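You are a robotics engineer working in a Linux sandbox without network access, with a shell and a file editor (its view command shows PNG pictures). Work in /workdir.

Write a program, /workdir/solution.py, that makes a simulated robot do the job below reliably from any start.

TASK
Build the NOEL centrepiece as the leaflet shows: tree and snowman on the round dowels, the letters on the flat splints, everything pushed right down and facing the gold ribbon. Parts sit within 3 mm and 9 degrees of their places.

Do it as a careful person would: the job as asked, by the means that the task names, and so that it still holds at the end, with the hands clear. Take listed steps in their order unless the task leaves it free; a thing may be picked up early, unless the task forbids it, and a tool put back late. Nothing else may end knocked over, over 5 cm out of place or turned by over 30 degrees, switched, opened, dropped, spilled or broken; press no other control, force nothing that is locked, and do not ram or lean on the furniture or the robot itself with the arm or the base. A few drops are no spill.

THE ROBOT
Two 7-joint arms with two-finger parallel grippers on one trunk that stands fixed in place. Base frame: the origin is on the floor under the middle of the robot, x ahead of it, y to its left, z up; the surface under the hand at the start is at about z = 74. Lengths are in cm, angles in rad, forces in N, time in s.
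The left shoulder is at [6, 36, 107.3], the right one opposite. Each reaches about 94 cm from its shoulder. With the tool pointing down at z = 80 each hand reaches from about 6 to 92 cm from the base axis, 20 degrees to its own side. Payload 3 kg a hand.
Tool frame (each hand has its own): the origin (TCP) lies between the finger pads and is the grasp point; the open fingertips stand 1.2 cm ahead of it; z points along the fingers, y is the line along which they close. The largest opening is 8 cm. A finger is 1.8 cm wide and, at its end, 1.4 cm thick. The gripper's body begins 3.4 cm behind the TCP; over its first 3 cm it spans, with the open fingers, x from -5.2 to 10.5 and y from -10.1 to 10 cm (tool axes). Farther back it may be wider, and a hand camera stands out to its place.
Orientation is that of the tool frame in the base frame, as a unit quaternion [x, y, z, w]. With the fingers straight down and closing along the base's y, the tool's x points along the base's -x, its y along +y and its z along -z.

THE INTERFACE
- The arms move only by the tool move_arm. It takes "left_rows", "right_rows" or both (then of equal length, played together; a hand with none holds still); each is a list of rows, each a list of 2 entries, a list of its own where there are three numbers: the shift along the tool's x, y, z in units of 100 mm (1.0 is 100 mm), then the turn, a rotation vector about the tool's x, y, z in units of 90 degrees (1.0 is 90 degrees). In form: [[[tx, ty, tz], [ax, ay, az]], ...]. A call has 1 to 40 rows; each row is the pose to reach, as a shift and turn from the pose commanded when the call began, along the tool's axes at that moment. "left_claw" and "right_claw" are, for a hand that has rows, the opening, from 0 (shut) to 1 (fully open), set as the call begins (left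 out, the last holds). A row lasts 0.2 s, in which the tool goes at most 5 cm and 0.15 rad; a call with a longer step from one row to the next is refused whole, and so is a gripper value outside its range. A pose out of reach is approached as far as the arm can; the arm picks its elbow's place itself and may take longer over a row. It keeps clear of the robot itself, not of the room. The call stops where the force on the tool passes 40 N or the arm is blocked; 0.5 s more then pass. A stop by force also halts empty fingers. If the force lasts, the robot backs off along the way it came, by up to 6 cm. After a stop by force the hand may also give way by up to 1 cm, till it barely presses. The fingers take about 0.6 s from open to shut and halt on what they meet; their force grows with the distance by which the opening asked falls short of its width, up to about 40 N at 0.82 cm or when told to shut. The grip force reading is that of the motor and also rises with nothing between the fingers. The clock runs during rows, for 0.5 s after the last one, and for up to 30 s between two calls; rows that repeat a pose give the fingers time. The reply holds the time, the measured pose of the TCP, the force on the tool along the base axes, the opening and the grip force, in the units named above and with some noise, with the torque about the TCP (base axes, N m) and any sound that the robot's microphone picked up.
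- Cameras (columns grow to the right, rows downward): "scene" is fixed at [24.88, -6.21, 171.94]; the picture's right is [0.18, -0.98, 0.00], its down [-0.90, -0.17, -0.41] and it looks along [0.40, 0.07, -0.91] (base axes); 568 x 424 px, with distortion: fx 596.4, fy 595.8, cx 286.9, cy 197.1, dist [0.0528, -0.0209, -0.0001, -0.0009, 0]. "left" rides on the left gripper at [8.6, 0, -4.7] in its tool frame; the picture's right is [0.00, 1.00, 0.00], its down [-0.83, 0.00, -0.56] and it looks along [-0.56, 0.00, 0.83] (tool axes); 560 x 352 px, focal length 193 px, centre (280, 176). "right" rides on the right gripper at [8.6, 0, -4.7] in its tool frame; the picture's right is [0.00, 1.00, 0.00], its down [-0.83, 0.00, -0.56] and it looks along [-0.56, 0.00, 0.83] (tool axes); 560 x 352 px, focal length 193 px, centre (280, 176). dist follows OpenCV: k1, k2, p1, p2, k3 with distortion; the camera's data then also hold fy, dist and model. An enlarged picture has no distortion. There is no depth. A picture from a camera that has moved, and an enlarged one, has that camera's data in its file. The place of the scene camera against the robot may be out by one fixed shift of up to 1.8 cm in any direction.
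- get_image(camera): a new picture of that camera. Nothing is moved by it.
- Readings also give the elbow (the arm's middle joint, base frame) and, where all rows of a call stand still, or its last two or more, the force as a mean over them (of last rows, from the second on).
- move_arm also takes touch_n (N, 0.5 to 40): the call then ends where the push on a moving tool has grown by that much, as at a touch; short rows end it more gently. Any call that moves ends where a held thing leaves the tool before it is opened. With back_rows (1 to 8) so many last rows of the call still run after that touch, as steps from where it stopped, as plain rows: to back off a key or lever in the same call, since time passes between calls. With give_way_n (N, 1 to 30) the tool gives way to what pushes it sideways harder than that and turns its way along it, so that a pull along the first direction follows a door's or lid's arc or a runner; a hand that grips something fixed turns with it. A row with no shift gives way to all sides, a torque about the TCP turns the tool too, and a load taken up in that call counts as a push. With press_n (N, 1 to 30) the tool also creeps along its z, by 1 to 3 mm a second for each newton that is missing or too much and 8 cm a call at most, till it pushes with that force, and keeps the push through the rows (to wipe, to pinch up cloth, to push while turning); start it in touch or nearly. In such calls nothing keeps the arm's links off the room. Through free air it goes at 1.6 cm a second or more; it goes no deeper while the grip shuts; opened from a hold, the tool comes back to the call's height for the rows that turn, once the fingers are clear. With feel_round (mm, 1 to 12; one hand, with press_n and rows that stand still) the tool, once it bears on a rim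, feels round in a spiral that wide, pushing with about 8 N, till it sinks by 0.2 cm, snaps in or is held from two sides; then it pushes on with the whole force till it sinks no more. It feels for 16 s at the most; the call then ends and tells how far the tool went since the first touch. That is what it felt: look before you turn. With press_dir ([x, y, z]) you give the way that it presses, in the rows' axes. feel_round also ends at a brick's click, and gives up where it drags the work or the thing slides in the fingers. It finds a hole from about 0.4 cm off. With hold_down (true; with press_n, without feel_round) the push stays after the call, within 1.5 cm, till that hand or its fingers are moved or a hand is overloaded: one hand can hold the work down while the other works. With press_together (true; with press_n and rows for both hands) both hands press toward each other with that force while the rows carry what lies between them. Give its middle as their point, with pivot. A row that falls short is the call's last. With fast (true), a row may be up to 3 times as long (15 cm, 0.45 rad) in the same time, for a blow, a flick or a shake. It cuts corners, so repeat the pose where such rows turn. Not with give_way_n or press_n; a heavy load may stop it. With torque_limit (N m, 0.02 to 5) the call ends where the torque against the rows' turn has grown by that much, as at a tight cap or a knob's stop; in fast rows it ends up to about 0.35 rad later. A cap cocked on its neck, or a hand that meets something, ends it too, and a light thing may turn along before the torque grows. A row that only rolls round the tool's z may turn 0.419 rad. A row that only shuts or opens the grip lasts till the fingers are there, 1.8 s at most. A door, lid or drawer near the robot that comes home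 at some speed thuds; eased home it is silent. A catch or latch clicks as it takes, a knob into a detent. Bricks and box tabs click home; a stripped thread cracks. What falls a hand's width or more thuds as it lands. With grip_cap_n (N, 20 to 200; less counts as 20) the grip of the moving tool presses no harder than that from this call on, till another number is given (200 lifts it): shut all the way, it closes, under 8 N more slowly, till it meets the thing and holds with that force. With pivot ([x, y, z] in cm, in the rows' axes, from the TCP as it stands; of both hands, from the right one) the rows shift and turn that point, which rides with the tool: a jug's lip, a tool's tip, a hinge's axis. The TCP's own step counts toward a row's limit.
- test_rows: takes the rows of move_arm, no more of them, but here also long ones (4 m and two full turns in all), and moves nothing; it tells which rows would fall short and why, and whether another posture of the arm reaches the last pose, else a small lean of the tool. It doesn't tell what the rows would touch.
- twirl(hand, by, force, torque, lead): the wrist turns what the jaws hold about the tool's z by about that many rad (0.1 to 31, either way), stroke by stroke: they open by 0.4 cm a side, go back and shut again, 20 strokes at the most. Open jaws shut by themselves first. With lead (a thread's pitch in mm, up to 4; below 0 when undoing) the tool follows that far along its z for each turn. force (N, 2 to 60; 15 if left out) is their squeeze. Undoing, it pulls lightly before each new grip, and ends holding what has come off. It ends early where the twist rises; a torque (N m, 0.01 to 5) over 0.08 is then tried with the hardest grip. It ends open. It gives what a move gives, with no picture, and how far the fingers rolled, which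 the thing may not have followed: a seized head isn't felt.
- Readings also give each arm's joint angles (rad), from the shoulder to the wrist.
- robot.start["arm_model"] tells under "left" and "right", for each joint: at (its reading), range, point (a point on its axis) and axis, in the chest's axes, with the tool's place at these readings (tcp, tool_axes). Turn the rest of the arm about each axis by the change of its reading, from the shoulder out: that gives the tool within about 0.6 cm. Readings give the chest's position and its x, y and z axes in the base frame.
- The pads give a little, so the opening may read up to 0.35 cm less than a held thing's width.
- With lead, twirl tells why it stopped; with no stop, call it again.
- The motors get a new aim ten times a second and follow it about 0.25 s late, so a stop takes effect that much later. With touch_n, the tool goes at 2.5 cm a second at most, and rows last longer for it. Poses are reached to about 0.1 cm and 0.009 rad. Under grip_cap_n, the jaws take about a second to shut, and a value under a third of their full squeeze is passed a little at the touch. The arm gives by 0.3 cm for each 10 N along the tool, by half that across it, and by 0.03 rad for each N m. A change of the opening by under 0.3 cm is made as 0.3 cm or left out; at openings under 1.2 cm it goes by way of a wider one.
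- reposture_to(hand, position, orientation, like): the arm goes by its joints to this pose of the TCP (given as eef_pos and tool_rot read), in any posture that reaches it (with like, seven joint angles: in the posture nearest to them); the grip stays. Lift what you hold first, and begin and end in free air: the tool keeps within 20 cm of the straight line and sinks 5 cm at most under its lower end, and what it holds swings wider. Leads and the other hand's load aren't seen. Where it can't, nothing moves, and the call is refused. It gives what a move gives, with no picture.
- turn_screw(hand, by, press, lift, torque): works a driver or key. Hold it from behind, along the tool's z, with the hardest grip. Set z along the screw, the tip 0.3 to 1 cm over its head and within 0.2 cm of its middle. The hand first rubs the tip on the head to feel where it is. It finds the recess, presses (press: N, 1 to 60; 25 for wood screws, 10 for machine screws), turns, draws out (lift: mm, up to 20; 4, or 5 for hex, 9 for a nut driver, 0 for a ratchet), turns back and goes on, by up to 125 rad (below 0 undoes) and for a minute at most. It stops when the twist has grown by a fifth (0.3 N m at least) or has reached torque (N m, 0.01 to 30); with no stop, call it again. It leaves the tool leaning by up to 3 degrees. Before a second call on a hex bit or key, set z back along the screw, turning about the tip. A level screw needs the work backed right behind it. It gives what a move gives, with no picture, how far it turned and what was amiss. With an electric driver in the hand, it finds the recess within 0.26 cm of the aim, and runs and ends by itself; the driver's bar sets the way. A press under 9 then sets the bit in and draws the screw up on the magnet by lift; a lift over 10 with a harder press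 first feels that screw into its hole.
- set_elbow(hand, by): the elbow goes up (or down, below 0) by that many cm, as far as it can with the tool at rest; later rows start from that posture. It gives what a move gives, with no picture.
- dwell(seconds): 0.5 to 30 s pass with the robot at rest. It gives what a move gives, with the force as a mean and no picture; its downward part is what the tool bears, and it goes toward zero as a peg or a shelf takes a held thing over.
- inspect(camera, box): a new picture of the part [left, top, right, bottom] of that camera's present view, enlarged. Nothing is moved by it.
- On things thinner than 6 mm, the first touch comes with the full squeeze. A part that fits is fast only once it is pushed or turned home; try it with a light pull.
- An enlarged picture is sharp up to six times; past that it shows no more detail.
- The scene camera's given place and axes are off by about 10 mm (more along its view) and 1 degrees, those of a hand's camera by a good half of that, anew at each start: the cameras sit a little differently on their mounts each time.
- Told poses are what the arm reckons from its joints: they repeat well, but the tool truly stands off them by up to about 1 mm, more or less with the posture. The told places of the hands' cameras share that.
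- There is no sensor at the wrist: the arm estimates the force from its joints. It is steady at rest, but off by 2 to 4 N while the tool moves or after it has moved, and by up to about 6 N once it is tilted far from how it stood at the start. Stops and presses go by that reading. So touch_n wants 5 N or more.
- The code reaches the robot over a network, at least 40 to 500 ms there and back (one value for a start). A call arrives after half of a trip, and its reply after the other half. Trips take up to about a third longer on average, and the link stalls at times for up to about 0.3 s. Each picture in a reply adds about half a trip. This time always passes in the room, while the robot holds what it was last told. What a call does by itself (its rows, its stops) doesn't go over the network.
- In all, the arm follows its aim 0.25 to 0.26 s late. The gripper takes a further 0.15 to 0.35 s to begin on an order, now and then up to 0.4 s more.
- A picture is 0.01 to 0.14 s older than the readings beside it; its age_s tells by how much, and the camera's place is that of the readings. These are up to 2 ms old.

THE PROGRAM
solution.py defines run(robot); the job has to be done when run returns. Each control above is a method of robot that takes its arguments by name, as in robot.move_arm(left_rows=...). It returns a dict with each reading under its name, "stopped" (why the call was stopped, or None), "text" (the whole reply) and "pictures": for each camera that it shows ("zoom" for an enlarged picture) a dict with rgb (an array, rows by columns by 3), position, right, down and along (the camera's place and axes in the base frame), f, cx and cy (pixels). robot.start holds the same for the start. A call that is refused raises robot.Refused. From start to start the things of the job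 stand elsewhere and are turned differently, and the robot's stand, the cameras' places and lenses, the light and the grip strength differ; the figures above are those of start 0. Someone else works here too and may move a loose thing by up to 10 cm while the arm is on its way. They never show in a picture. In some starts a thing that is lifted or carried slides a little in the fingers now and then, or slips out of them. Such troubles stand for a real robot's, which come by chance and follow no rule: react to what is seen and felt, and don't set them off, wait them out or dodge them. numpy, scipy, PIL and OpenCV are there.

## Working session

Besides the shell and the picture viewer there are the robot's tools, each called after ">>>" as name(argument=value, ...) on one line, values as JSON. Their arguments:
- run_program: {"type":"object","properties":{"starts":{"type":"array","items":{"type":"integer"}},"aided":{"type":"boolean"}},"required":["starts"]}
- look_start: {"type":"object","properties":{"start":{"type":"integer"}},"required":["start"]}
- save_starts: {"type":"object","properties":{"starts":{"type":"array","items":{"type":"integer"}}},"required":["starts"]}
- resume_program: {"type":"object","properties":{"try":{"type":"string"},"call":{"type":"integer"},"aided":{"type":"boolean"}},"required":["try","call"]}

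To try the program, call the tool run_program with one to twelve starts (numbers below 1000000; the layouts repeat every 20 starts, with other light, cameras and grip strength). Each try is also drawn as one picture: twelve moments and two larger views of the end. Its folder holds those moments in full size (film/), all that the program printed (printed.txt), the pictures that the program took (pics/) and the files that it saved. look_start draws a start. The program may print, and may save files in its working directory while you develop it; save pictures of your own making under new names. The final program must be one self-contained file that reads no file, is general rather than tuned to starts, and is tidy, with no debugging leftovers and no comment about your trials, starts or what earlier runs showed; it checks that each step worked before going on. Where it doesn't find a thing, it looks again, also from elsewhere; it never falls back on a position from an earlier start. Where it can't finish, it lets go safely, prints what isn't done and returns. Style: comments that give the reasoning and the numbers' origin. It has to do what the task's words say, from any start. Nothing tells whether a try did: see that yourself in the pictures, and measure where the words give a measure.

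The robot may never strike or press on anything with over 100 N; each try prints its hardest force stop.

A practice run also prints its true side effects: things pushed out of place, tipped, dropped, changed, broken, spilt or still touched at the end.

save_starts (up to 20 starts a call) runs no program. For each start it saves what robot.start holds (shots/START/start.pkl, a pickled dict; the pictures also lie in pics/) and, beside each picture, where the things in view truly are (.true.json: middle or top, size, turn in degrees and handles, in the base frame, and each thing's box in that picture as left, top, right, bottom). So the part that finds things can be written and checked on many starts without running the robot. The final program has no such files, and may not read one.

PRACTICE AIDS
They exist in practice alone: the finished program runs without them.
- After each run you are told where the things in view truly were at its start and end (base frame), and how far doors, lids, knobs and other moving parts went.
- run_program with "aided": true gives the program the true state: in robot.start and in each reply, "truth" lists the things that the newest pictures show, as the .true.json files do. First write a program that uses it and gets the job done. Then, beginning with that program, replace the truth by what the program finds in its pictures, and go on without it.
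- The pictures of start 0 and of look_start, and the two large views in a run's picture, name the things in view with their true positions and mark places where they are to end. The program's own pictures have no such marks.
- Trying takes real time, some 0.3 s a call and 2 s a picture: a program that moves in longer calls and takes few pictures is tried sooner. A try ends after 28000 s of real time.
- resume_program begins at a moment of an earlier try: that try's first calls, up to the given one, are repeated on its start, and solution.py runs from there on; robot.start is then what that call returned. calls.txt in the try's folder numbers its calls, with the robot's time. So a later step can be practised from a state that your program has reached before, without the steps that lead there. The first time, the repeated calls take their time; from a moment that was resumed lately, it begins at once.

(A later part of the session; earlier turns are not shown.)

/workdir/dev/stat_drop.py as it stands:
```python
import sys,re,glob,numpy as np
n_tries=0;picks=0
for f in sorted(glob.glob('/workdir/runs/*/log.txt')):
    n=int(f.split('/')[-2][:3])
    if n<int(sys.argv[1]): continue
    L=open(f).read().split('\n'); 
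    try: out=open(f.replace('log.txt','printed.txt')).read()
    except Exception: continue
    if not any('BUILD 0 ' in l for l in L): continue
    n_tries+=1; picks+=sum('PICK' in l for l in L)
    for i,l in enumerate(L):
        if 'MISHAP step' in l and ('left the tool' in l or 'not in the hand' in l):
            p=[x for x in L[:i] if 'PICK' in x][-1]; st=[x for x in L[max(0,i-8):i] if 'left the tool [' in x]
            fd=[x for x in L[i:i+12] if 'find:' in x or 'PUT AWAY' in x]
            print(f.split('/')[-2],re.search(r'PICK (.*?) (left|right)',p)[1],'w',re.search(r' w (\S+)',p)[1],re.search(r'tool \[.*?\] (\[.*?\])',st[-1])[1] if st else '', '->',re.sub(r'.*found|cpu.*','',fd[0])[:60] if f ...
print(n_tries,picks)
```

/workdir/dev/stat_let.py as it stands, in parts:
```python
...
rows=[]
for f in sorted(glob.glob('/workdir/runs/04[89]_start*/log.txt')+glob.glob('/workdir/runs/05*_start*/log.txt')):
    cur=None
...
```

```bash
cd /workdir/dev; python3 stat_drop.py 52; sed -i "s#glob.glob('/workdir/runs/04\[89\]_start\*/log.txt')+glob.glob('/workdir/runs/05\*_start\*/log.txt')#glob.glob('/workdir/runs/05[2-9]_start*/log.txt')+glob.glob('/workdir/runs/06*_start*/log.txt')#" stat_let.py; python3 stat_let.py NL | cut -c1-170
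```

```text
052_start83 the body w 5.0 [75.39, -7.51, 80.5] ->  [('the body', [75.6, -7.5, 77.2], 0)]  BUILT
052_start84 the L w 1.6  ->  [('the L', [51.1, -27.7, 77.9], 0)]  FAIL
052_start86 the E w 2.0  ->  [('the E', [35.7, -38.7, 77.9], 0)]  BUILT
054_start90 the L w 1.6  ->  [('the L', [54.7, -17.2, 77.9], 0)]  BUILT
054_start94 the N w 2.0  ->  [('the N', [56.5, -35.5, 77.9], 0)]  FAIL
054_start94 the E w 2.0 [41.4, -28.42, 91.43] ->  [('the E', [45.6, -31.5, 77.2], 90)]  FAIL
054_start95 the small tier w 3.6 [55.65, 18.76, 90.41] ->  [('the small tier', [55.5, 19.3, 75.7], 0)]  BUILT
054_start95 the smallest tier w 2.6 [48.6, 8.58, 90.8] ->  [('the smallest tier', [47.1, 11.2, 75.7], 0)]  BUILT
054_start95 the hat w 3.4 [49.16, -16.91, 94.7] ->  []  BUILT
054_start95 the hat w 3.4 [54.13, 0.02, 104.96] ->  [('the hat', [61.8, -7.0, 75.6], 180)]  BUILT
057_start102 the N w 2.0 [45.79, -16.37, 95.29] ->  []  FAIL
057_start103 the L w 1.6  ->  [('the L', [62.8, -18.7, 77.9], 0)]  BUILT
057_start97 the L w 1.6  -> 1219  1335 PUT AWAY BUILT
058_start105 the E w 2.0 [41.14, -2.18, 95.08] ->  [('the E', [39.1, -2.6, 80.9], 21)]  BUILT
058_start107 the O w 2.0 [53.75, -28.99, 88.31] ->  [('the O', [53.7, -28.9, 77.8], 0)]  BUILT
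058_start109 the body w 5.0  ->  [('the body', [49.8, -21.0, 79.9], 0)]  BUILT
058_start112 the O w 2.0 [42.69, -8.34, 91.3] ->  [('the O', [42.7, -10.9, 77.9], 0)]  BUILT
060_start117 the head w 3.9  ->  [('the head', [60.0, -9.2, 76.5], 88)]  FAIL
060_start119 the snowman's dowel w 0.6 [48.53, -1.16, 90.36] ->  [("the snowman's dowel", [49.1, -0.6, 75.1], 90)]  FAIL
060_start119 the head w 3.9 [53.88, 0.01, 104.84] ->  [('the head', [54.2, 1.5, 76.9], 114)]  FAIL
060_start119 the head w 3.9 [54.97, 0.99, 80.38] ->  [('the head', [55.4, 1.0, 77.0], 65)]  FAIL
060_start119 the head w 3.9 [53.72, 1.68, 105.47] ->  [('the head', [53.0, 3.3, 76.5], 179)]  FAIL
060_start119 the head w 3.9 [49.14, 29.03, 110.34] ->  []  FAIL
062_start121 the N w 2.0 [44.05, -26.47, 96.71] ->  [('the N', [46.0, -26.6, 77.9], 0)]  BUILT
062_start121 the L w 1.6  ->  [('the L', [46.0, -14.4, 77.9], 0)]  BUILT
062_start122 the star w 1.0 [52.25, -2.8, 94.0] ->  [('the star', [56.0, -2.4, 75.5], 96)]  FAIL
062_start122 the N w 2.0  ->  []  FAIL
062_start125 the O w 2.0 [37.23, 1.83, 93.22] ->  [('the O', [35.7, 1.6, 81.0], 33)]  BUILT
062_start128 the head w 3.9 [53.3, -6.16, 92.47] ->  675   838 PUT AWAY BUILT
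48 968
N Counter({'ok': 64, 'in_hand it is not in the hand': 2, '': 2})
   052_start81 2.0 [0.0, 0.0, 5.6] 24 1 1.88/2.1/-0.06 1.92/3.1/-0.04 1.96/5.3/0.06 1.98/6.1/0.06 ok
   052_start82 2.0 [0.0, 0.0, 5.6] 0 1 1.98/5.7/0.08 1.98/5.7/0.07 1.98/6.3/0.08 ok
   052_start82 2.0 [0.0, 0.0, 5.6] 0 1 1.98/6.9/0.04 1.98/7.0/0.03 1.98/6.7/0.06 ok
   052_start82 2.0 [0.0, 0.0, 5.6] 24 1 1.98/6.3/0.08 1.98/5.7/0.08 1.98/6.5/0.09 1.98/5.8/0.09 ok
   052_start83 2.0 [0.0, 0.0, 5.6] 0 1 1.91/5.6/0.02 1.87/5.1/0.13 1.87/4.2/0.27 ok
   052_start83 2.0 [0.0, 0.0, 5.6] 24 1 1.87/2.4/0.04 1.87/2.4/0.1 1.98/6.9/0.14 1.98/7.2/0.14 ok
   052_start84 2.0 [0.0, 0.0, 5.6] 24 1 1.90/2.7/0.13 2.01/6.3/0.18 2.01/7.2/0.19 2.01/6.8/0.19 ok
   052_start85 2.0 [0.0, 0.0, 5.6] 24 1 2.00/5.4/0.06 2.00/5.0/0.06 2.00/5.6/0.07 2.00/5.5/0.07 ok
   052_start86 2.0 [0.0, 0.0, 5.6] 24 1 1.85/2.2/0.1 1.89/3.0/0.16 1.99/7.2/0.17 1.99/7.0/0.18 ok
   052_start87 2.0 [0.0, 0.0, 5.6] 0 1 2.00/7.2/-0.04 2.00/6.5/-0.05 2.00/6.5/0.1 ok
   052_start87 2.0 [0.0, 0.0, 5.6] 24 1 1.87/2.3/0.01 1.87/3.4/0.09 1.98/7.5/0.17 2.00/7.6/0.17 ok
   052_start88 2.0 [0.0, 0.0, 5.6] 24 1 1.87/3.3/0.07 1.90/3.2/0.15 2.00/6.9/0.28 2.00/6.5/0.3 ok
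   054_start89 2.0 [0.0, 0.0, 5.6] 24 1 1.86/2.4/0.06 1.90/3.1/0.09 1.99/6.3/0.17 1.99/5.9/0.16 ok
   054_start90 2.0 [0.0, 0.0, 5.6] 24 1 1.89/2.5/0.01 1.89/1.8/0.02 1.99/6.6/0.18 1.99/6.3/0.18 ok
   054_start91 2.0 [0.0, -3.6, 5.6] 0 1 1.91/2.5/0.04 1.91/3.7/0.13 1.91/2.7/0.3 ok
   054_start91 2.0 [0.0, 0.0, 5.6] 24 1 1.88/2.1/-0.01 1.88/2.4/-0.02 2.00/6.3/0.15 2.00/7.0/0.16 ok
   054_start92 2.0 [0.0, 0.0, 5.6] 0 1 2.00/3.9/0.11 2.00/4.0/0.11 2.00/4.1/0.11 ok
   054_start92 2.0 [0.0, 0.0, 5.6] 24 1 1.87/2.3/-0.07 1.87/2.2/-0.04 1.96/4.2/0.06 1.98/5.3/0.05 ok
   054_start93 2.0 [0.0, -3.6, 5.6] 0 1 1.94/2.8/0.07 1.98/4.2/0.07 1.98/3.3/0.08 ok
   054_start93 2.0 [0.0, 0.0, 5.6] 24 1 1.90/2.1/-0.05 1.90/2.2/-0.06 1.86/0.8/0.22 2.01/4.2/0.33 ok
   054_start94 2.0 [0.0, 0.0, 5.6] 24 1 1.94/1.7/0.05 1.94/2.3/0.05 1.87/0.1/None in_hand it is not in the hand
   054_start94 2.0 [0.0, 0.0, 5.6] 24 1 1.90/2.5/0.05 1.90/2.5/0.06 2.01/4.5/0.12 2.01/4.3/0.11 ok
   054_start95 2.0 [0.0, 0.0, 5.6] 24 1 1.90/2.3/-0.05 1.88/2.2/0.0 2.00/5.7/0.13 2.00/5.1/0.13 ok
   054_start96 2.0 [0.0, 0.0, 5.6] 24 1 1.89/2.8/0.06 2.00/5.4/0.11 2.00/5.9/0.12 2.00/5.8/0.12 ok
   057_start100 2.0 [0.0, 0.0, 5.6] 24 1 1.99/7.3/0.14 1.99/7.8/0.14 1.99/8.0/0.17 1.99/7.9/0.17 ok
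   057_start101 2.0 [0.0, 0.0, 5.6] 24 1 1.87/2.0/-0.16 1.87/3.2/-0.14 2.01/7.5/-0.08 2.01/7.4/0.01 ok
   057_start102 2.0 [0.0, 0.0, 5.6] 0 1 2.01/5.3/-0.03 2.01/6.0/-0.04 2.01/5.0/-0.03 ok
   057_start102 2.0 [0.0, 0.0, 5.6] 0 1 1.98/5.4/0.04 1.98/5.5/0.04 1.98/5.5/0.03 ok
   057_start102 2.0 [0.0, 0.0, 5.6] 24 1 1.98/6.0/0.06 1.98/5.9/0.06 
   057_start103 2.0 [0.0, 0.0, 5.6] 0 1 1.99/4.6/0.01 1.99/6.0/0.02 1.99/5.2/0.02 ok
   057_start103 2.0 [0.0, 0.0, 5.6] 36 1 1.88/2.8/0.03 1.90/2.4/0.07 1.92/3.1/0.21 1.99/6.0/0.23 ok
   057_start104 2.0 [0.0, 0.0, 5.6] 24 1 1.89/2.7/0.09 1.91/2.9/0.16 2.00/6.1/0.19 2.00/6.0/0.19 ok
   057_start97 2.0 [0.0, 0.0, 5.6] 0 1 2.00/4.0/-0.0 2.00/4.6/-0.0 2.00/4.8/-0.01 ok
   057_start97 2.0 [0.0, 0.0, 5.6] 24 1 1.88/2.1/-0.02 1.85/2.1/0.04 2.00/6.9/0.18 2.00/6.7/0.19 ok
   057_start98 2.0 [0.0, 0.0, 5.6] 24 1 1.97/6.1/0.14 1.97/6.0/0.14 1.99/7.2/0.22 1.99/7.2/0.22 ok
   057_start99 2.0 [0.0, 0.0, 5.6] 24 1 1.86/2.4/-0.06 1.87/2.3/0.02 1.99/7.0/0.17 1.99/6.7/0.19 ok
   058_start105 2.0 [0.0, 0.0, 5.6] 24 1 1.89/2.3/0.07 1.89/2.4/0.06 1.99/6.0/0.22 1.99/5.4/0.21 ok
   058_start106 2.0 [0.0, 0.0, 5.6] 24 1 1.87/2.4/0.04 1.87/1.5/0.13 1.98/7.2/0.18 1.98/6.7/0.17 ok
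   058_start107 2.0 [0.0, 0.0, 5.6] 0 1 1.86/4.0/0.1 1.89/5.1/0.2 1.86/4.4/0.48 ok
   058_start107 2.0 [0.0, 0.0, 5.6] 24 1 1.89/2.8/0.18 2.00/6.1/0.2 2.00/6.3/0.22 2.00/6.3/0.22 ok
   058_start108 2.0 [0.0, 0.0, 5.6] 24 1 1.91/2.7/-0.07 1.92/2.4/-0.07 2.00/4.1/0.1 2.00/4.8/0.1 ok
   058_start109 2.0 [0.0, 0.0, 5.6] 24 1 1.88/2.1/-0.12 1.85/1.6/-0.04 1.99/7.7/0.06 1.99/7.8/0.07 ok
   058_start110 2.0 [0.0, 0.0, 5.6] 24 1 1.98/5.4/0.09 1.98/5.6/0.11 1.98/5.4/0.11 1.98/5.6/0.11 ok
   058_start112 2.0 [0.0, 0.0, 5.6] 0 1 1.99/6.1/0.0 1.99/5.8/0.0 1.99/6.0/-0.0 ok
   058_start112 2.0 [0.0, 0.0, 5.6] 24 1 1.88/3.3/0.05 1.88/3.8/0.15 1.99/7.8/0.24 1.99/7.9/0.24 ok
   059_start111 2.0 [0.0, -3.6, 5.6] 0 1 1.93/3.8/0.1 1.96/2.9/0.1 1.96/3.8/0.21 ok
   059_start111 2.0 [0.0, 0.0, 5.6] 24 1 1.89/1.4/0.06 1.99/5.2/0.06 1.99/5.6/0.14 1.99/5.1/0.14 ok
   060_start113 2.0 [0.0, -3.6, 5.6] 0 1 1.89/2.0/0.02 1.93/3.3/0.08 1.93/3.3/0.12 ok
   060_start113 2.0 [0.0, 0.0, 5.6] 24 1 1.91/2.1/-0.08 1.91/1.7/-0.09 1.93/2.7/0.09 1.95/3.1/0.09 ok
   060_start114 2.0 [0.0, 0.0, 5.6] 24 1 1.90/2.1/-0.01 1.90/1.9/0.01 2.00/5.0/0.17 2.00/4.8/0.17 ok
   060_start115 2.0 [0.0, 0.0, 5.6] 24 1 1.92/2.4/-0.06 1.92/2.2/0.06 2.00/5.2/0.15 2.00/5.2/0.15 ok
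   060_start116 2.0 [0.0, 0.0, 5.6] 24 1 1.89/2.0/-0.13 1.85/2.0/0.0 1.92/3.2/0.12 1.89/3.6/0.12 ok
   060_start118 2.0 [0.0, 0.0, 5.6] 24 1 1.96/4.2/0.06 1.99/6.3/0.07 1.99/6.3/0.08 1.99/6.4/0.08 ok
   060_start120 2.0 [0.0, 0.0, 5.6] 24 1 1.99/6.6/0.14 1.99/6.0/0.14 1.99/6.0/0.14 1.99/6.0/0.14 ok
   062_start121 2.0 [0.0, 0.0, 5.6] 24 1 1.92/3.0/0.01 1.92/3.4/0.0 
   062_start121 2.0 [0.0, 0.0, 5.6] 24 1 1.98/5.3/0.09 1.98/6.4/0.1 1.98/5.7/0.14 1.98/5.8/0.14 ok
   062_start122 2.0 [0.0, 0.0, 5.6] 0 2 1.99/6.7/0.05 1.99/7.0/0.05 1.96/5.7/0.13 ok
   062_start122 2.0 [0.0, 0.0, 5.6] 0 1 1.96/6.0/0.09 1.96/5.0/0.09 1.94/4.8/0.1 ok
   062_start122 2.0 [0.0, 0.0, 5.6] 24 1 1.89/2.2/0.01 1.89/2.5/0.06 1.96/0.1/None in_hand it is not in the hand
   062_start123 2.0 [0.0, 0.0, 5.6] 0 1 1.98/3.7/0.01 1.98/3.6/0.06 1.98/4.8/0.06 ok
   062_start123 2.0 [0.0, 0.0, 5.6] 0 1 2.02/5.2/0.04 2.02/4.8/0.04 2.02/5.3/0.03 ok
   062_start123 2.0 [0.0, 0.0, 5.6] 24 1 2.02/4.0/0.04 2.02/3.6/0.02 2.02/4.7/0.05 2.02/4.4/0.05 ok
   062_start124 2.0 [0.0, 0.0, 5.6] 24 1 1.99/7.5/0.13 1.99/6.8/0.12 1.99/7.1/0.19 1.99/7.1/0.19 ok
   062_start125 2.0 [0.0, 0.0, 5.6] 24 1 1.87/2.0/0.01 1.87/2.3/0.13 1.98/6.2/0.18 1.98/6.0/0.17 ok
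   062_start126 2.0 [0.0, 0.0, 5.6] 24 1 1.98/6.0/0.13 1.98/5.8/0.13 1.98/6.1/0.19 1.98/6.3/0.2 ok
   062_start127 2.0 [0.0, 0.0, 5.6] 0 1 1.98/5.1/0.05 1.98/5.1/0.05 1.86/1.2/1.34 ok
   062_start127 2.0 [0.0, 0.0, 5.6] 24 1 1.95/2.3/0.05 2.01/3.1/0.11 2.01/3.0/0.12 2.01/3.1/0.12 ok
   062_start128 2.0 [0.0, 0.0, 5.6] 24 1 1.86/1.7/-0.08 1.90/2.7/-0.08 1.98/4.4/0.15 1.98/4.6/0.23 ok
O Counter({'ok': 46, 'in_hand it is not in the hand': 1, '': 1, 'insert stopped in row 3 (right han': 1})
E Counter({'ok': 59, 'in_hand it is not in the hand': 2, '': 2})
L Counter({'ok': 56, 'insert it is out of reach': 13, 'in_hand it is not in the hand': 5})
   052_start81 1.6 [0.0, 1.4, 5.2] 12 1 1.50/1.6/0.0 1.50/2.1/0.0 1.48/1.6/0.14 1.48/0.9/0.17 ok
   052_start82 1.6 [0.0, 1.4, 5.2] 12 2 1.46/1.8/-0.0 1.46/2.5/-0.0 1.46/2.2/0.06 1.46/2.1/0.06 ok
   052_start83 1.6 [0.0, 1.4, 5.2] 24 1 1.48/1.5/0.06 1.48/1.8/0.06 1.48/1.1/0.16 1.48/1.8/0.17 ok
   052_start84 1.6 [0.0, 1.4, 5.2] 36 1 1.50/1.3/-0.03 1.50/2.0/-0.03 insert it is out of reach
   052_start84 1.6 [0.0, 1.4, 5.2] 36 1 1.46/1.3/0.05 1.50/1.9/0.05 insert it is out of reach
   052_start84 1.6 [0.0, 1.4, 5.2] 36 1 1.43/1.6/0.04 1.43/0.1/None in_hand it is not in the hand
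   052_start84 1.6 [0.0, 1.4, 5.2] 36 1 1.50/1.9/0.06 1.50/2.3/0.04 insert it is out of reach
   052_start84 1.6 [0.0, 1.4, 5.2] 36 1 1.43/1.6/0.04 1.46/2.0/0.05 insert it is out of reach
   052_start84 1.6 [0.0, 1.4, 5.2] 36 1 1.50/1.7/0.08 1.50/1.6/0.05 insert it is out of reach
   052_start84 1.6 [0.0, 1.4, 5.2] 36 1 1.43/2.1/0.05 1.46/1.8/0.04 insert it is out of reach
   052_start84 1.6 [0.0, 1.4, 5.2] 36 1 1.50/2.1/0.05 1.50/1.5/0.07 insert it is out of reach
   052_start84 1.6 [0.0, 1.4, 5.2] 36 1 1.46/1.4/0.09 1.46/2.5/0.08 insert it is out of reach
   052_start84 1.6 [0.0, 1.4, 5.2] 36 1 1.43/1.5/0.15 1.46/2.3/0.16 insert it is out of reach
   052_start84 1.6 [0.0, 1.4, 5.2] 36 1 1.46/1.7/0.09 1.46/1.8/0.09 insert it is out of reach
   052_start84 1.6 [0.0, 1.4, 5.2] 36 1 1.50/1.7/-0.05 1.50/1.9/-0.07 insert it is out of reach
   052_start84 1.6 [0.0, 1.4, 5.2] 36 1 1.50/2.5/-0.04 1.50/2.2/-0.04 insert it is out of reach
   052_start84 1.6 [0.0, 1.4, 5.2] 36 1 1.50/1.7/0.02 1.50/1.7/-0.0 insert it is out of reach
   052_start85 1.6 [0.0, 1.4, 5.2] 12 1 1.51/1.7/-0.06 1.49/1.8/-0.05 1.49/1.2/0.05 1.49/2.6/0.04 ok
   052_start86 1.6 [0.0, 1.4, 5.2] 12 1 1.45/1.8/0.11 1.45/1.8/0.13 1.45/1.6/0.22 1.46/2.1/0.22 ok
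   052_start87 1.6 [0.0, 1.4, 5.2] 12 1 1.46/1.8/-0.02 1.48/1.6/-0.01 1.46/1.4/0.07 1.48/2.4/0.09 ok
   052_start88 1.6 [0.0, 1.4, 5.2] 12 1 1.48/1.5/0.15 1.48/2.5/0.13 1.48/0.9/0.16 1.48/2.0/0.18 ok
   053_start84 1.6 [0.0, 1.4, 5.2] 36 1 1.46/2.3/0.03 1.46/1.8/0.01 1.43/1.2/0.12 1.46/1.6/0.13 ok
   054_start89 2.0 [0.0, 1.4, 5.6] 0 1 1.92/2.1/-0.01 1.96/4.1/-0.01 1.96/2.9/0.07 ok
   054_start89 1.6 [0.0, 1.4, 5.2] 12 1 1.50/1.7/0.1 1.50/1.7/0.09 1.46/1.2/0.22 1.48/1.2/0.23 ok
   054_start90 2.0 [0.0, 1.4, 5.6] 0 1 1.92/3.5/-0.01 1.92/3.8/0.07 1.89/1.9/0.13 ok
   054_start90 1.6 [0.0, 1.4, 5.2] 12 1 1.50/1.9/-0.07 1.48/0.0/None in_hand it is not in the hand
   054_start90 1.6 [0.0, 1.4, 5.2] 12 1 1.50/2.1/0.07 1.50/2.0/0.07 1.48/1.1/0.15 1.50/1.4/0.15 ok
   054_start91 1.6 [0.0, 1.4, 5.2] 12 1 1.48/1.6/-0.01 1.48/1.5/-0.0 1.48/2.3/0.04 1.51/1.7/0.05 ok
   054_start92 1.6 [0.0, 1.4, 5.2] 12 1 1.52/1.5/0.01 1.52/1.5/0.03 1.52/1.8/0.19 1.52/2.0/0.2 ok
   054_start93 1.6 [0.0, 1.4, 5.2] 12 2 1.48/1.1/0.03 1.48/1.5/0.04 1.48/1.2/0.1 1.48/1.4/0.11 ok
   054_start94 1.6 [0.0, 1.4, 5.2] 12 1 1.50/2.0/0.06 1.50/1.9/0.07 1.46/1.9/0.16 1.46/1.2/0.17 ok
   054_start95 2.0 [0.0, 1.4, 5.6] 0 1 1.98/2.8/-0.06 1.98/3.1/-0.06 1.93/1.4/0.03 ok
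   054_start95 1.6 [0.0, 1.4, 5.2] 12 1 1.48/2.0/-0.03 1.48/2.0/-0.03 1.45/1.4/0.03 1.48/1.6/0.03 ok
   054_start96 2.0 [0.0, 1.4, 5.6] 11 1 1.89/2.2/0.01 1.92/3.8/0.05 1.85/0.9/0.28 ok
   054_start96 1.6 [0.0, 1.4, 5.2] 12 1 1.48/1.7/0.01 1.48/2.0/0.02 1.48/2.1/0.11 1.48/2.0/0.11 ok
   057_start100 1.6 [0.0, 1.4, 5.2] 12 1 1.48/2.5/-0.05 1.48/1.8/-0.03 1.48/1.7/0.0 1.48/2.2/-0.0 ok
   057_start101 1.6 [0.0, 1.4, 5.2] 12 1 1.46/1.8/0.06 1.46/2.1/0.06 1.46/1.9/0.14 1.46/2.2/0.12 ok
   057_start103 1.6 [0.0, 1.4, 5.2] 12 1 1.46/2.3/-0.04 1.46/0.1/None in_hand it is not in the hand
   057_start103 1.6 [0.0, 1.4, 5.2] 12 1 1.46/1.6/0.03 1.48/1.3/0.04 1.48/1.7/0.09 1.48/1.9/0.09 ok
   057_start104 1.6 [0.0, 1.4, 5.2] 36 1 1.51/1.3/0.01 1.51/1.4/0.01 1.49/1.2/0.13 1.49/1.9/0.15 ok
   057_start97 1.6 [0.0, 1.4, 5.2] 12 1 1.50/1.4/0.05 1.52/1.6/0.05 1.43/1.0/1.35 1.43/1.2/None in_hand it is not in the hand
   057_start97 1.6 [0.0, 1.4, 5.2] 12 1 1.50/1.5/0.04 1.50/1.8/0.04 1.50/1.4/0.11 1.50/1.2/0.07 ok
   057_start98 2.0 [0.0, 1.4, 5.6] 11 1 1.90/3.4/0.0 1.89/2.5/0.04 1.87/1.9/0.16 ok
   057_start98 1.6 [0.0, 1.4, 5.2] 12 1 1.43/1.3/0.01 1.45/1.4/0.01 1.45/2.3/0.1 1.45/2.5/0.1 ok
   057_start99 1.6 [0.0, 1.4, 5.2] 12 1 1.50/1.8/0.02 1.51/1.8/0.0 1.49/1.4/0.16 1.50/2.1/0.14 ok
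   058_start105 1.6 [0.0, 1.4, 5.2] 12 1 1.46/2.3/0.03 1.46/1.6/0.03 1.45/1.6/0.17 1.46/2.0/0.19 ok
   058_start106 1.6 [0.0, 1.4, 5.2] 12 1 1.50/1.3/0.08 1.50/1.6/0.07 1.47/1.0/0.18 1.50/1.8/0.18 ok
   058_start107 1.6 [0.0, 1.4, 5.2] 12 1 1.50/1.9/-0.01 1.50/1.5/-0.01 1.47/0.9/0.17 1.47/1.6/0.17 ok
   058_start108 1.6 [0.0, 1.4, 5.2] 12 1 1.48/1.6/0.0 1.48/1.8/0.01 1.46/1.8/0.11 1.48/1.5/0.09 ok
   058_start109 2.0 [0.0, 1.4, 5.6] 0 1 1.88/3.9/-0.01 1.90/3.5/0.14 1.85/1.5/0.24 ok
   058_start109 1.6 [0.0, 1.4, 5.2] 12 1 1.48/1.9/0.11 1.51/1.9/0.12 1.48/1.0/0.25 1.48/1.4/0.26 ok
   058_start110 2.0 [0.0, 1.4, 5.6] 0 1 1.94/2.9/0.06 1.94/2.9/0.07 1.88/1.9/0.09 ok
   058_start110 1.6 [0.0, 1.4, 5.2] 12 1 1.44/1.1/0.13 1.44/1.1/0.19 1.46/1.2/0.21 1.46/1.5/0.24 ok
   058_start112 1.6 [0.0, 1.4, 5.2] 12 1 1.46/1.7/0.04 1.46/2.6/0.05 1.43/1.8/0.15 1.46/2.2/0.16 ok
   059_start111 2.0 [0.0, 1.4, 5.6] 11 1 1.96/3.3/0.14 1.96/2.8/0.14 1.89/2.2/0.22 ok
   059_start111 1.6 [0.0, 1.4, 5.2] 12 1 1.50/1.5/0.03 1.50/1.8/0.03 1.50/2.2/0.09 1.50/1.6/0.13 ok
   060_start113 1.6 [0.0, 1.4, 5.2] 12 1 1.45/1.6/-0.11 1.48/1.9/-0.13 1.48/2.7/-0.05 1.47/1.6/-0.02 ok
   060_start114 1.6 [0.0, 1.4, 5.2] 12 1 1.51/2.2/-0.02 1.51/2.0/-0.03 1.48/1.3/0.06 1.50/1.3/0.07 ok
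   060_start115 2.0 [0.0, 1.4, 5.6] 0 1 1.92/3.0/0.16 1.92/2.9/0.15 1.89/1.6/0.24 ok
   060_start115 1.6 [0.0, 1.4, 5.2] 12 1 1.51/2.2/0.13 1.51/1.2/0.13 1.49/1.7/0.25 1.51/1.6/0.28 ok
   060_start116 2.0 [0.0, 1.4, 5.6] 0 1 1.92/2.7/0.04 1.92/3.1/0.09 1.92/2.9/0.2 ok
   060_start116 1.6 [0.0, 1.4, 5.2] 12 1 1.44/1.0/-0.03 1.44/2.5/-0.03 1.44/1.5/0.06 1.44/2.0/0.05 ok
   060_start118 2.0 [0.0, 1.4, 5.6] 0 1 1.90/2.1/-0.06 1.94/3.1/0.03 1.88/1.7/0.13 ok
   060_start118 2.0 [0.0, 1.4, 5.6] 0 1 1.92/2.2/0.01 1.94/3.9/0.02 1.88/1.6/0.08 ok
   060_start118 1.6 [0.0, 1.4, 5.2] 12 1 1.46/2.0/0.1 1.46/2.1/0.11 1.44/1.1/0.19 1.46/1.9/0.2 ok
   060_start120 1.6 [0.0, 1.4, 5.2] 12 1 1.48/2.0/-0.0 1.48/1.8/0.0 1.48/1.3/0.09 1.48/1.8/0.08 ok
   062_start121 1.6 [0.0, 1.4, 5.2] 12 1 1.44/0.8/-0.05 1.44/0.1/None in_hand it is not in the hand
   062_start121 1.6 [0.0, 1.4, 5.2] 12 1 1.50/1.9/0.09 1.50/1.3/0.09 1.50/1.5/0.2 1.50/1.0/0.22 ok
   062_start123 1.6 [0.0, 1.4, 5.2] 12 1 1.48/2.6/0.06 1.48/1.9/0.07 1.48/1.6/0.11 1.48/2.0/0.11 ok
   062_start124 1.6 [0.0, 1.4, 5.2] 36 1 1.46/2.4/-0.06 1.46/1.6/-0.05 1.46/1.7/0.09 1.46/2.1/0.09 ok
   062_start125 1.6 [0.0, 1.4, 5.2] 12 1 1.48/2.3/0.03 1.48/1.6/0.06 1.48/2.4/0.11 1.48/1.9/0.13 ok
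   062_start126 1.6 [0.0, 1.4, 5.2] 12 1 1.49/2.7/0.03 1.49/1.2/0.05 1.49/1.8/0.13 1.49/1.6/0.15 ok
   062_start127 1.6 [0.0, 1.4, 5.2] 12 1 1.49/2.1/0.07 1.49/1.9/0.08 1.46/1.5/0.25 1.49/1.9/0.25 ok
   062_start128 1.6 [0.0, 1.4, 5.2] 12 1 1.47/2.1/0.09 1.47/2.1/0.1 1.46/0.8/0.23 1.47/1.6/0.22 ok
```

```bash
cd /workdir/dev; for r in 062_start122 057_start102; do echo == $r; grep -n "PICK the N" ../runs/$r/log.txt | tail -1; n=$(grep -n "PICK the N" ../runs/$r/log.txt | tail -1 | cut -d: -f1); sed -n "$n,$((n+22))p" ../runs/$r/log.txt | grep -v "   test" | cut -c1-200; grep -m2 -i "plinth" ../runs/$r/log.txt | cut -c1-200; done; ls ../runs/062_start122; cat hook_log.py | head -80
```

```text
== 062_start122
323:1416  1619 PICK the N right cost 1.52 w 2.0 open 3.4 at [0.  0.  5.6] from [ 57.8 -44.1  77.9] yaw 134 to [42.1  0.6 77.6] yaw 90 lean [-24.  -0.] rise 0.00 q [ 0.67  0.36 -0.75  2.33  0.44  0.59  0.98]
1416  1619 PICK the N right cost 1.52 w 2.0 open 3.4 at [0.  0.  5.6] from [ 57.8 -44.1  77.9] yaw 134 to [42.1  0.6 77.6] yaw 90 lean [-24.  -0.] rise 0.00 q [ 0.67  0.36 -0.75  2.33  0.44  0.59  0.9
1420  1629    refit the N True [179] sc 0.98 seen 19 d [-0.02 -0.01  0.03] r [-0.3 -0.1 -0.1] n1
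1423  1633    refit the N True [180] sc 0.97 seen 19 d [-0.01 -0.   -0.02] r [-0.  -0.1  0. ] n1
1432  1643    close 1.85 True 1.89 2.2
1433  1643    hand w 1.89 N 2.2 rel [-0.04  0.01  0.01] [0.  0.2 0. ] [181] sc 0.98 seen 15 n 1 z 80.68 F [-1.   0.2  0. ]
1436  1647    hand w 1.89 N 2.5 rel [-0.05  0.01  0.06] [-0.  -0.1  0. ] [182] sc 0.97 seen 15 n 1 z 83.67 F [-0.5  1.9 -1.7]
1438  1651    STOP  ['heard: thud'] [38.12, 0.51, 95.17] [0.1, 0.5, -0.6]
1441  1652    STOP  ['heard: thud, thud'] [42.26, 6.08, 88.58] [-0.9, 1.1, -0.4]
1445  1654    sight [ 0.08 -0.02 -0.  ] [183] sc 0.78 seen 7 d [-0.01 -0.01 -0.02] r [-0.   0.1 -0.2] n1
1450  1659    hand w 1.96 N 0.1   n 0 z 97.38 F [-0.5  0.9 -1.5]
1450  1659   MISHAP in_hand it is not in the hand
1450  1659   MISHAP insert it is not in the hand
1450  1659   MISHAP step it is not in the hand
1463  1677    untwist right [-0.12 -0.64 -0.29  2.27 -0.17  1.49 -0.34]
1487  1696 find: missing ['the N'] found [] cpu 36
1513  1748 find: missing ['the N'] found [] cpu 23
1541  1795 find: missing ['the N'] found [] cpu 29
1565  1843 find: missing ['the N'] found [] cpu 19
1568  1868    untwist right [-0.12 -0.64 -0.29  2.27 -0.17  1.5  -0.34]
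1592  1890 find: missing ['the N'] found [] cpu 21
1616  1932 find: missing ['the N'] found [] cpu 17
1619  1964    untwist left [-0.12 -0.64 -0.28  2.26 -0.17  1.49 -0.34]
1643  1980 find: missing ['the N'] found [] cpu 19
== 057_start102
252:1112  1508 PICK the N right cost 1.93 w 2.0 open 3.4 at [0.  0.  5.6] from [ 58.8 -44.   78. ] yaw 135 to [42.2  0.6 77.7] yaw 90 lean [-24.   0.] rise 0.00 q [ 0.47  0.34 -0.56  2.29  0.33  0.58  1.06]
1112  1508 PICK the N right cost 1.93 w 2.0 open 3.4 at [0.  0.  5.6] from [ 58.8 -44.   78. ] yaw 135 to [42.2  0.6 77.7] yaw 90 lean [-24.   0.] rise 0.00 q [ 0.47  0.34 -0.56  2.29  0.33  0.58  1.0
1116  1518    refit the N True [149] sc 0.99 seen 20 d [-0.06  0.05 -0.  ] r [-0.2 -0.2  0. ] n1
1119  1524    refit the N True [150] sc 0.96 seen 19 d [-0.02  0.02 -0.02] r [ 0. -0.  0.] n1
1132  1542    close 1.85 True 1.98 6.0
1133  1542    hand w 1.98 N 6.0 rel [-0.2   0.02  0.06] [-0.   0.1 -0.1] [151] sc 0.99 seen 14 n 1 z 80.88 F [ 0.2 -0.4 -0.7]
1136  1546    hand w 1.98 N 5.9 rel [-0.2   0.02  0.06] [-0.1  0.1 -0.1] [152] sc 0.98 seen 14 n 1 z 83.86 F [ 0.4 -1.6 -2.1]
1138  1550    STOP row 11 (right hand): the held thing left the tool [] [45.79, -16.37, 95.29] [0.3, -1.9, -0.2]
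1141  1553    sight MISHAP 
1141  1553   MISHAP sight stopped in row 11 (right hand): the held thing left the tool; the commanded pose is now the measured one
1141  1553   MISHAP insert stopped in row 11 (right hand): the held thing left the tool; the commanded pose is now the measured one
1141  1553   MISHAP step stopped in row 11 (right hand): the held thing left the tool; the commanded pose is now the measured one
1179  1599 find: missing ['the N'] found [] cpu 76
1182  1636    untwist right [-0.12 -0.64 -0.29  2.26 -0.16  1.49 -0.35]
1206  1659 find: missing ['the N'] found [] cpu 71
1209  1697    untwist left [-0.12 -0.63 -0.28  2.26 -0.17  1.5  -0.34]
1233  1720 find: missing ['the N'] found [] cpu 81
1257  1777 find: missing ['the N'] found [] cpu 60
1281  1840 find: missing ['the N'] found [] cpu 77
1284  1882    untwist right [-0.12 -0.64 -0.29  2.26 -0.16  1.49 -0.35]
1308  1910 find: missing ['the N'] found [] cpu 26
1311  1950    untwist left [-0.12 -0.63 -0.28  2.26 -0.17  1.5  -0.34]
1335  1972 find: missing ['the N'] found [] cpu 67
1359  2034 find: missing ['the N'] found [] cpu 82
calls.txt
film
film.png
log.txt
ov
pics
printed.txt
solution.py
state_00.pkl
state_01.pkl
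state_02.pkl
state_03.pkl
state_04.pkl
state_05.pkl
state_06.pkl
state_07.pkl
state_08.pkl
state_09.pkl
state_10.pkl
state_11.pkl
state_12.pkl
state_13.pkl
state_14.pkl
# ---- dev hook: logging
import pickle, time, os, traceback
np.set_printoptions(precision=2,suppress=True,linewidth=200)
LOG=open('log.txt','w'); ST=dict(t=0,calls=0,n=0,truth=[]); FITS=[]; RT={}
def log(*a): print('%4d %5.0f'%(ST['calls'],ST['t']),*a,file=LOG,flush=True)
class Spy:
    def __init__(s,r): s.r=r; s.start=r.start; s.Refused=r.Refused
    def __getattr__(s,k):
        f=getattr(s.r,k)
        def g(**kw):
            ST['calls']+=1
            t0=time.time(); r=f(**kw); e=RT.setdefault(k,[0,0]); e[0]+=1; e[1]+=time.time()-t0
            ST['t']=r.get('time_s',ST['t'])
            if r.get('truth'): ST['truth']=r['truth']
            if k=='move_arm':
                n='left' if 'left_rows' in kw else 'right'
                tail=[l for l in r['text'].split('\n') if 'heard' in l or 'sound' in l]
                if r['stopped'] or tail: log('   STOP',(r['stopped'] or '').split(';')[0][11:],tail,r[n+'_eef_pos'],r[n+'_contact_force'])
            if k=='test_rows' and 'short' in r['text']: log('   test',r['text'][:5],r['text'].split('(',1)[-1][:110])
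            return r
        return g
def draw(shape,placed,view,others=(),warp=np.eye(4)):
    img=np.ascontiguousarray(np.uint8(np.clip(view.rgb,0,255)))
    index,crease,points,pixels,normals=outline(shape,warp@placed,view,[*others,*in_the_way(view,shape)])
    if len(index)<2: return img
    off,sure=find_edges(view,pixels,normals,shape.paints[index],crease,0.08*np.median(view.scale(points)))
    for p,s in zip(pixels,sure):
        cv2.circle(img,tuple(int(round(x)) for x in p*16),24,(0,255,255) if s>0.5 else (255,0,255),-1,cv2.LINE_AA,4)
    return img
_bfit=Bench.fit
def bfit(self,thing,guess,views,**o):
    r=_bfit(self,thing,guess,views,**o); del FITS[:-150]; FITS.append((thing,guess,views,o,r,self.solids(thing,self.leaflet)[1:])); return r
Bench.fit=bfit
def dump(tag,thing):
    F=[f for f in FITS if f[0] is thing]
    if not F: return ''
    thing,guess,views,o,(X,sc,seen),others=max(F,key=lambda f:f[4][1]); ST['n']+=1
    name='%03d_%s_%s'%(ST['n'],tag,thing.name[4:].replace("'s ",'_').replace(' ','_'))
    os.makedirs('ov',exist_ok=True)
    if views: cv2.imwrite('ov/'+name+'.jpg',np.hstack([draw(thing.shape,X,v,others,squashed(v,o.get('squash',(1,))[0])) for v in views[:2]])[...,::-1])
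    pickle.dump(dict(guess=guess,X=X,o=o,thing=thing.name,others=[(t.name,t.pose) for t in JOB[0].bench.things if t.pose is not None and t is not thing],frame=JOB[0].bench.frame,
        views=[dict(tool=v.tool,camera=v.camera,f=v.f,middle=v.middle,jpg=cv2.imencode('.png',np.uint8(np.clip(v.rgb,0,255)))[1],opening=v.opening,gains=v.gains,load=v.load and (v.load.part.name,v.load.pose)) for v in views]),open('ov/'+name+'.pkl','wb'))
    d=apply(X,thing.shape.middle)-apply(guess,thing.shape.middle)
    return '[%d] sc %.2f seen %.0f d %s r %s n%d'%(ST['n'],sc,seen,d,np.degrees(rotvec_of(X@inverse(guess))).round(1),len(F))
def wrapm(cls,name,after=None,before=None):
    f=getattr(cls,name)
    def g(self,*a,**k):
        if before: before(self,*a,**k)
        try: r=f(self,*a,**k)
        except Mishap as e:
            if after: after(self,'MISHAP',*a,**k)
            log('  MISHAP',name,e); raise
        if after: after(self,r,*a,**k)
        return r
    setattr(cls,name,g)
def pl(s,r,poses,**o):
    if r and 'short' in r: log('   play',r,'miss %.2f %.3f'%gap(poses[-1],s.measured),'trim',s.trim[:3,3])
wrapm(Arm,'play',pl)
def clear(*a,**k): FITS.clear()
def say(p):
    g=p.grip.tool; y,l=yaw_and_lean(p.goal@g); y0,l0=yaw_and_lean(p.start@g)
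    return f"{p.part.name} {p.arm.name} cost {p.cost:.2f} w {p.grip.width:.1f} open {p.opening:.1f} at {(g[:3,3]+.3*g[:3,2]).round(1)} from {p.part.place().round(1)} yaw {np.degrees(y0):.0f} to {p.goal[:3,3].round(1)} yaw {np.degrees(y):.0f} lean {np.degrees(l[:2]).round()} rise {p.rise:.2f}"
def ih(s,r,arm,*a):
    if not isinstance(r,str): LAST['held']=r
    rel='' if isinstance(r,str) else 'rel %s %s'%(((r@arm.load.grip.tool)@pose(EZ*.3))[:3,3]-EZ*.3,np.degrees(rotvec_of(r@arm.load.grip.tool)).round(1))
    log('   hand w',arm.width,'N',arm.squeeze,rel,dump('hand',arm.load.part).split(' d ')[0],'n',len(FITS),'z %.2f'%arm.measured[2,3],'F',arm.force)
wrapm(Job,'in_hand',ih,clear)
wrapm(Job,'sight',lambda s,r,arm,part,h: log('   sight',r if isinstance(r,str) else r-apply(s.bench.frame,part.seat+EZ*part.depth),dump('peg',part.peg) if part.peg else ''),clear)
wrapm(Job,'examine',lambda s,r,part: log('  examine',part.name,'' if part.pose is None else (apply(inverse(s.bench.frame),part.place())-part.seat-part.shape.middle,'yaw %.1f tilt %.1f'%(np.degrees(yaw_of(part.pose)),np.degrees(tilt_of(part.pose)))),dump('exam',part).split(' d ')[0]),clear)
wrapm(Job,'pick',None,lambda s,p: log('PICK',say(p),'q',p.arm.joints))
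LAST={}
wrapm(Job,'sink',lambda s,r,arm,e,t,w,l: log('   sink',w,r,'' if isinstance(r,str) else 'foot %s'%((arm.measured@LAST['held']-e)[:3,3])))
wrapm(Job,'adjust',None,lambda s,p: log('ADJUST',say(p)))
wrapm(Job,'let_go',None,lambda s,arm,pl: log('   let go w',arm.width,arm.squeeze,'F',arm.force,'foot',(arm.measured@LAST.get('held',np.eye(4))-pl)[:3,3]))
wrapm(Arm,'close',lambda s,r,o,w: log('   close %.2f'%o,r,s.width,s.squeeze))
wrapm(Arm,'untwist',lambda s,r,g: log('   untwist',s.name,s.joints))
wrapm(Job,'next_step',lambda s,r,p: time.process_time()-LAST['c']>8 and log('   planned in %.0f'%(time.process_time()-LAST['c'])),lambda s,p: LAST.update(c=time.process_time()))
wrapm(Job,'pick'); wrapm(Job,'insert'); wrapm(Job,'set_down')
wrapm(Job,'calibrate',lambda s,r,arm,p: log('calib',arm.name,r if r is None or isinstance(r,str) else r[:3,3]))
wrapm(Job,'put_away',None,lambda s,a: log('PUT AWAY'))
```

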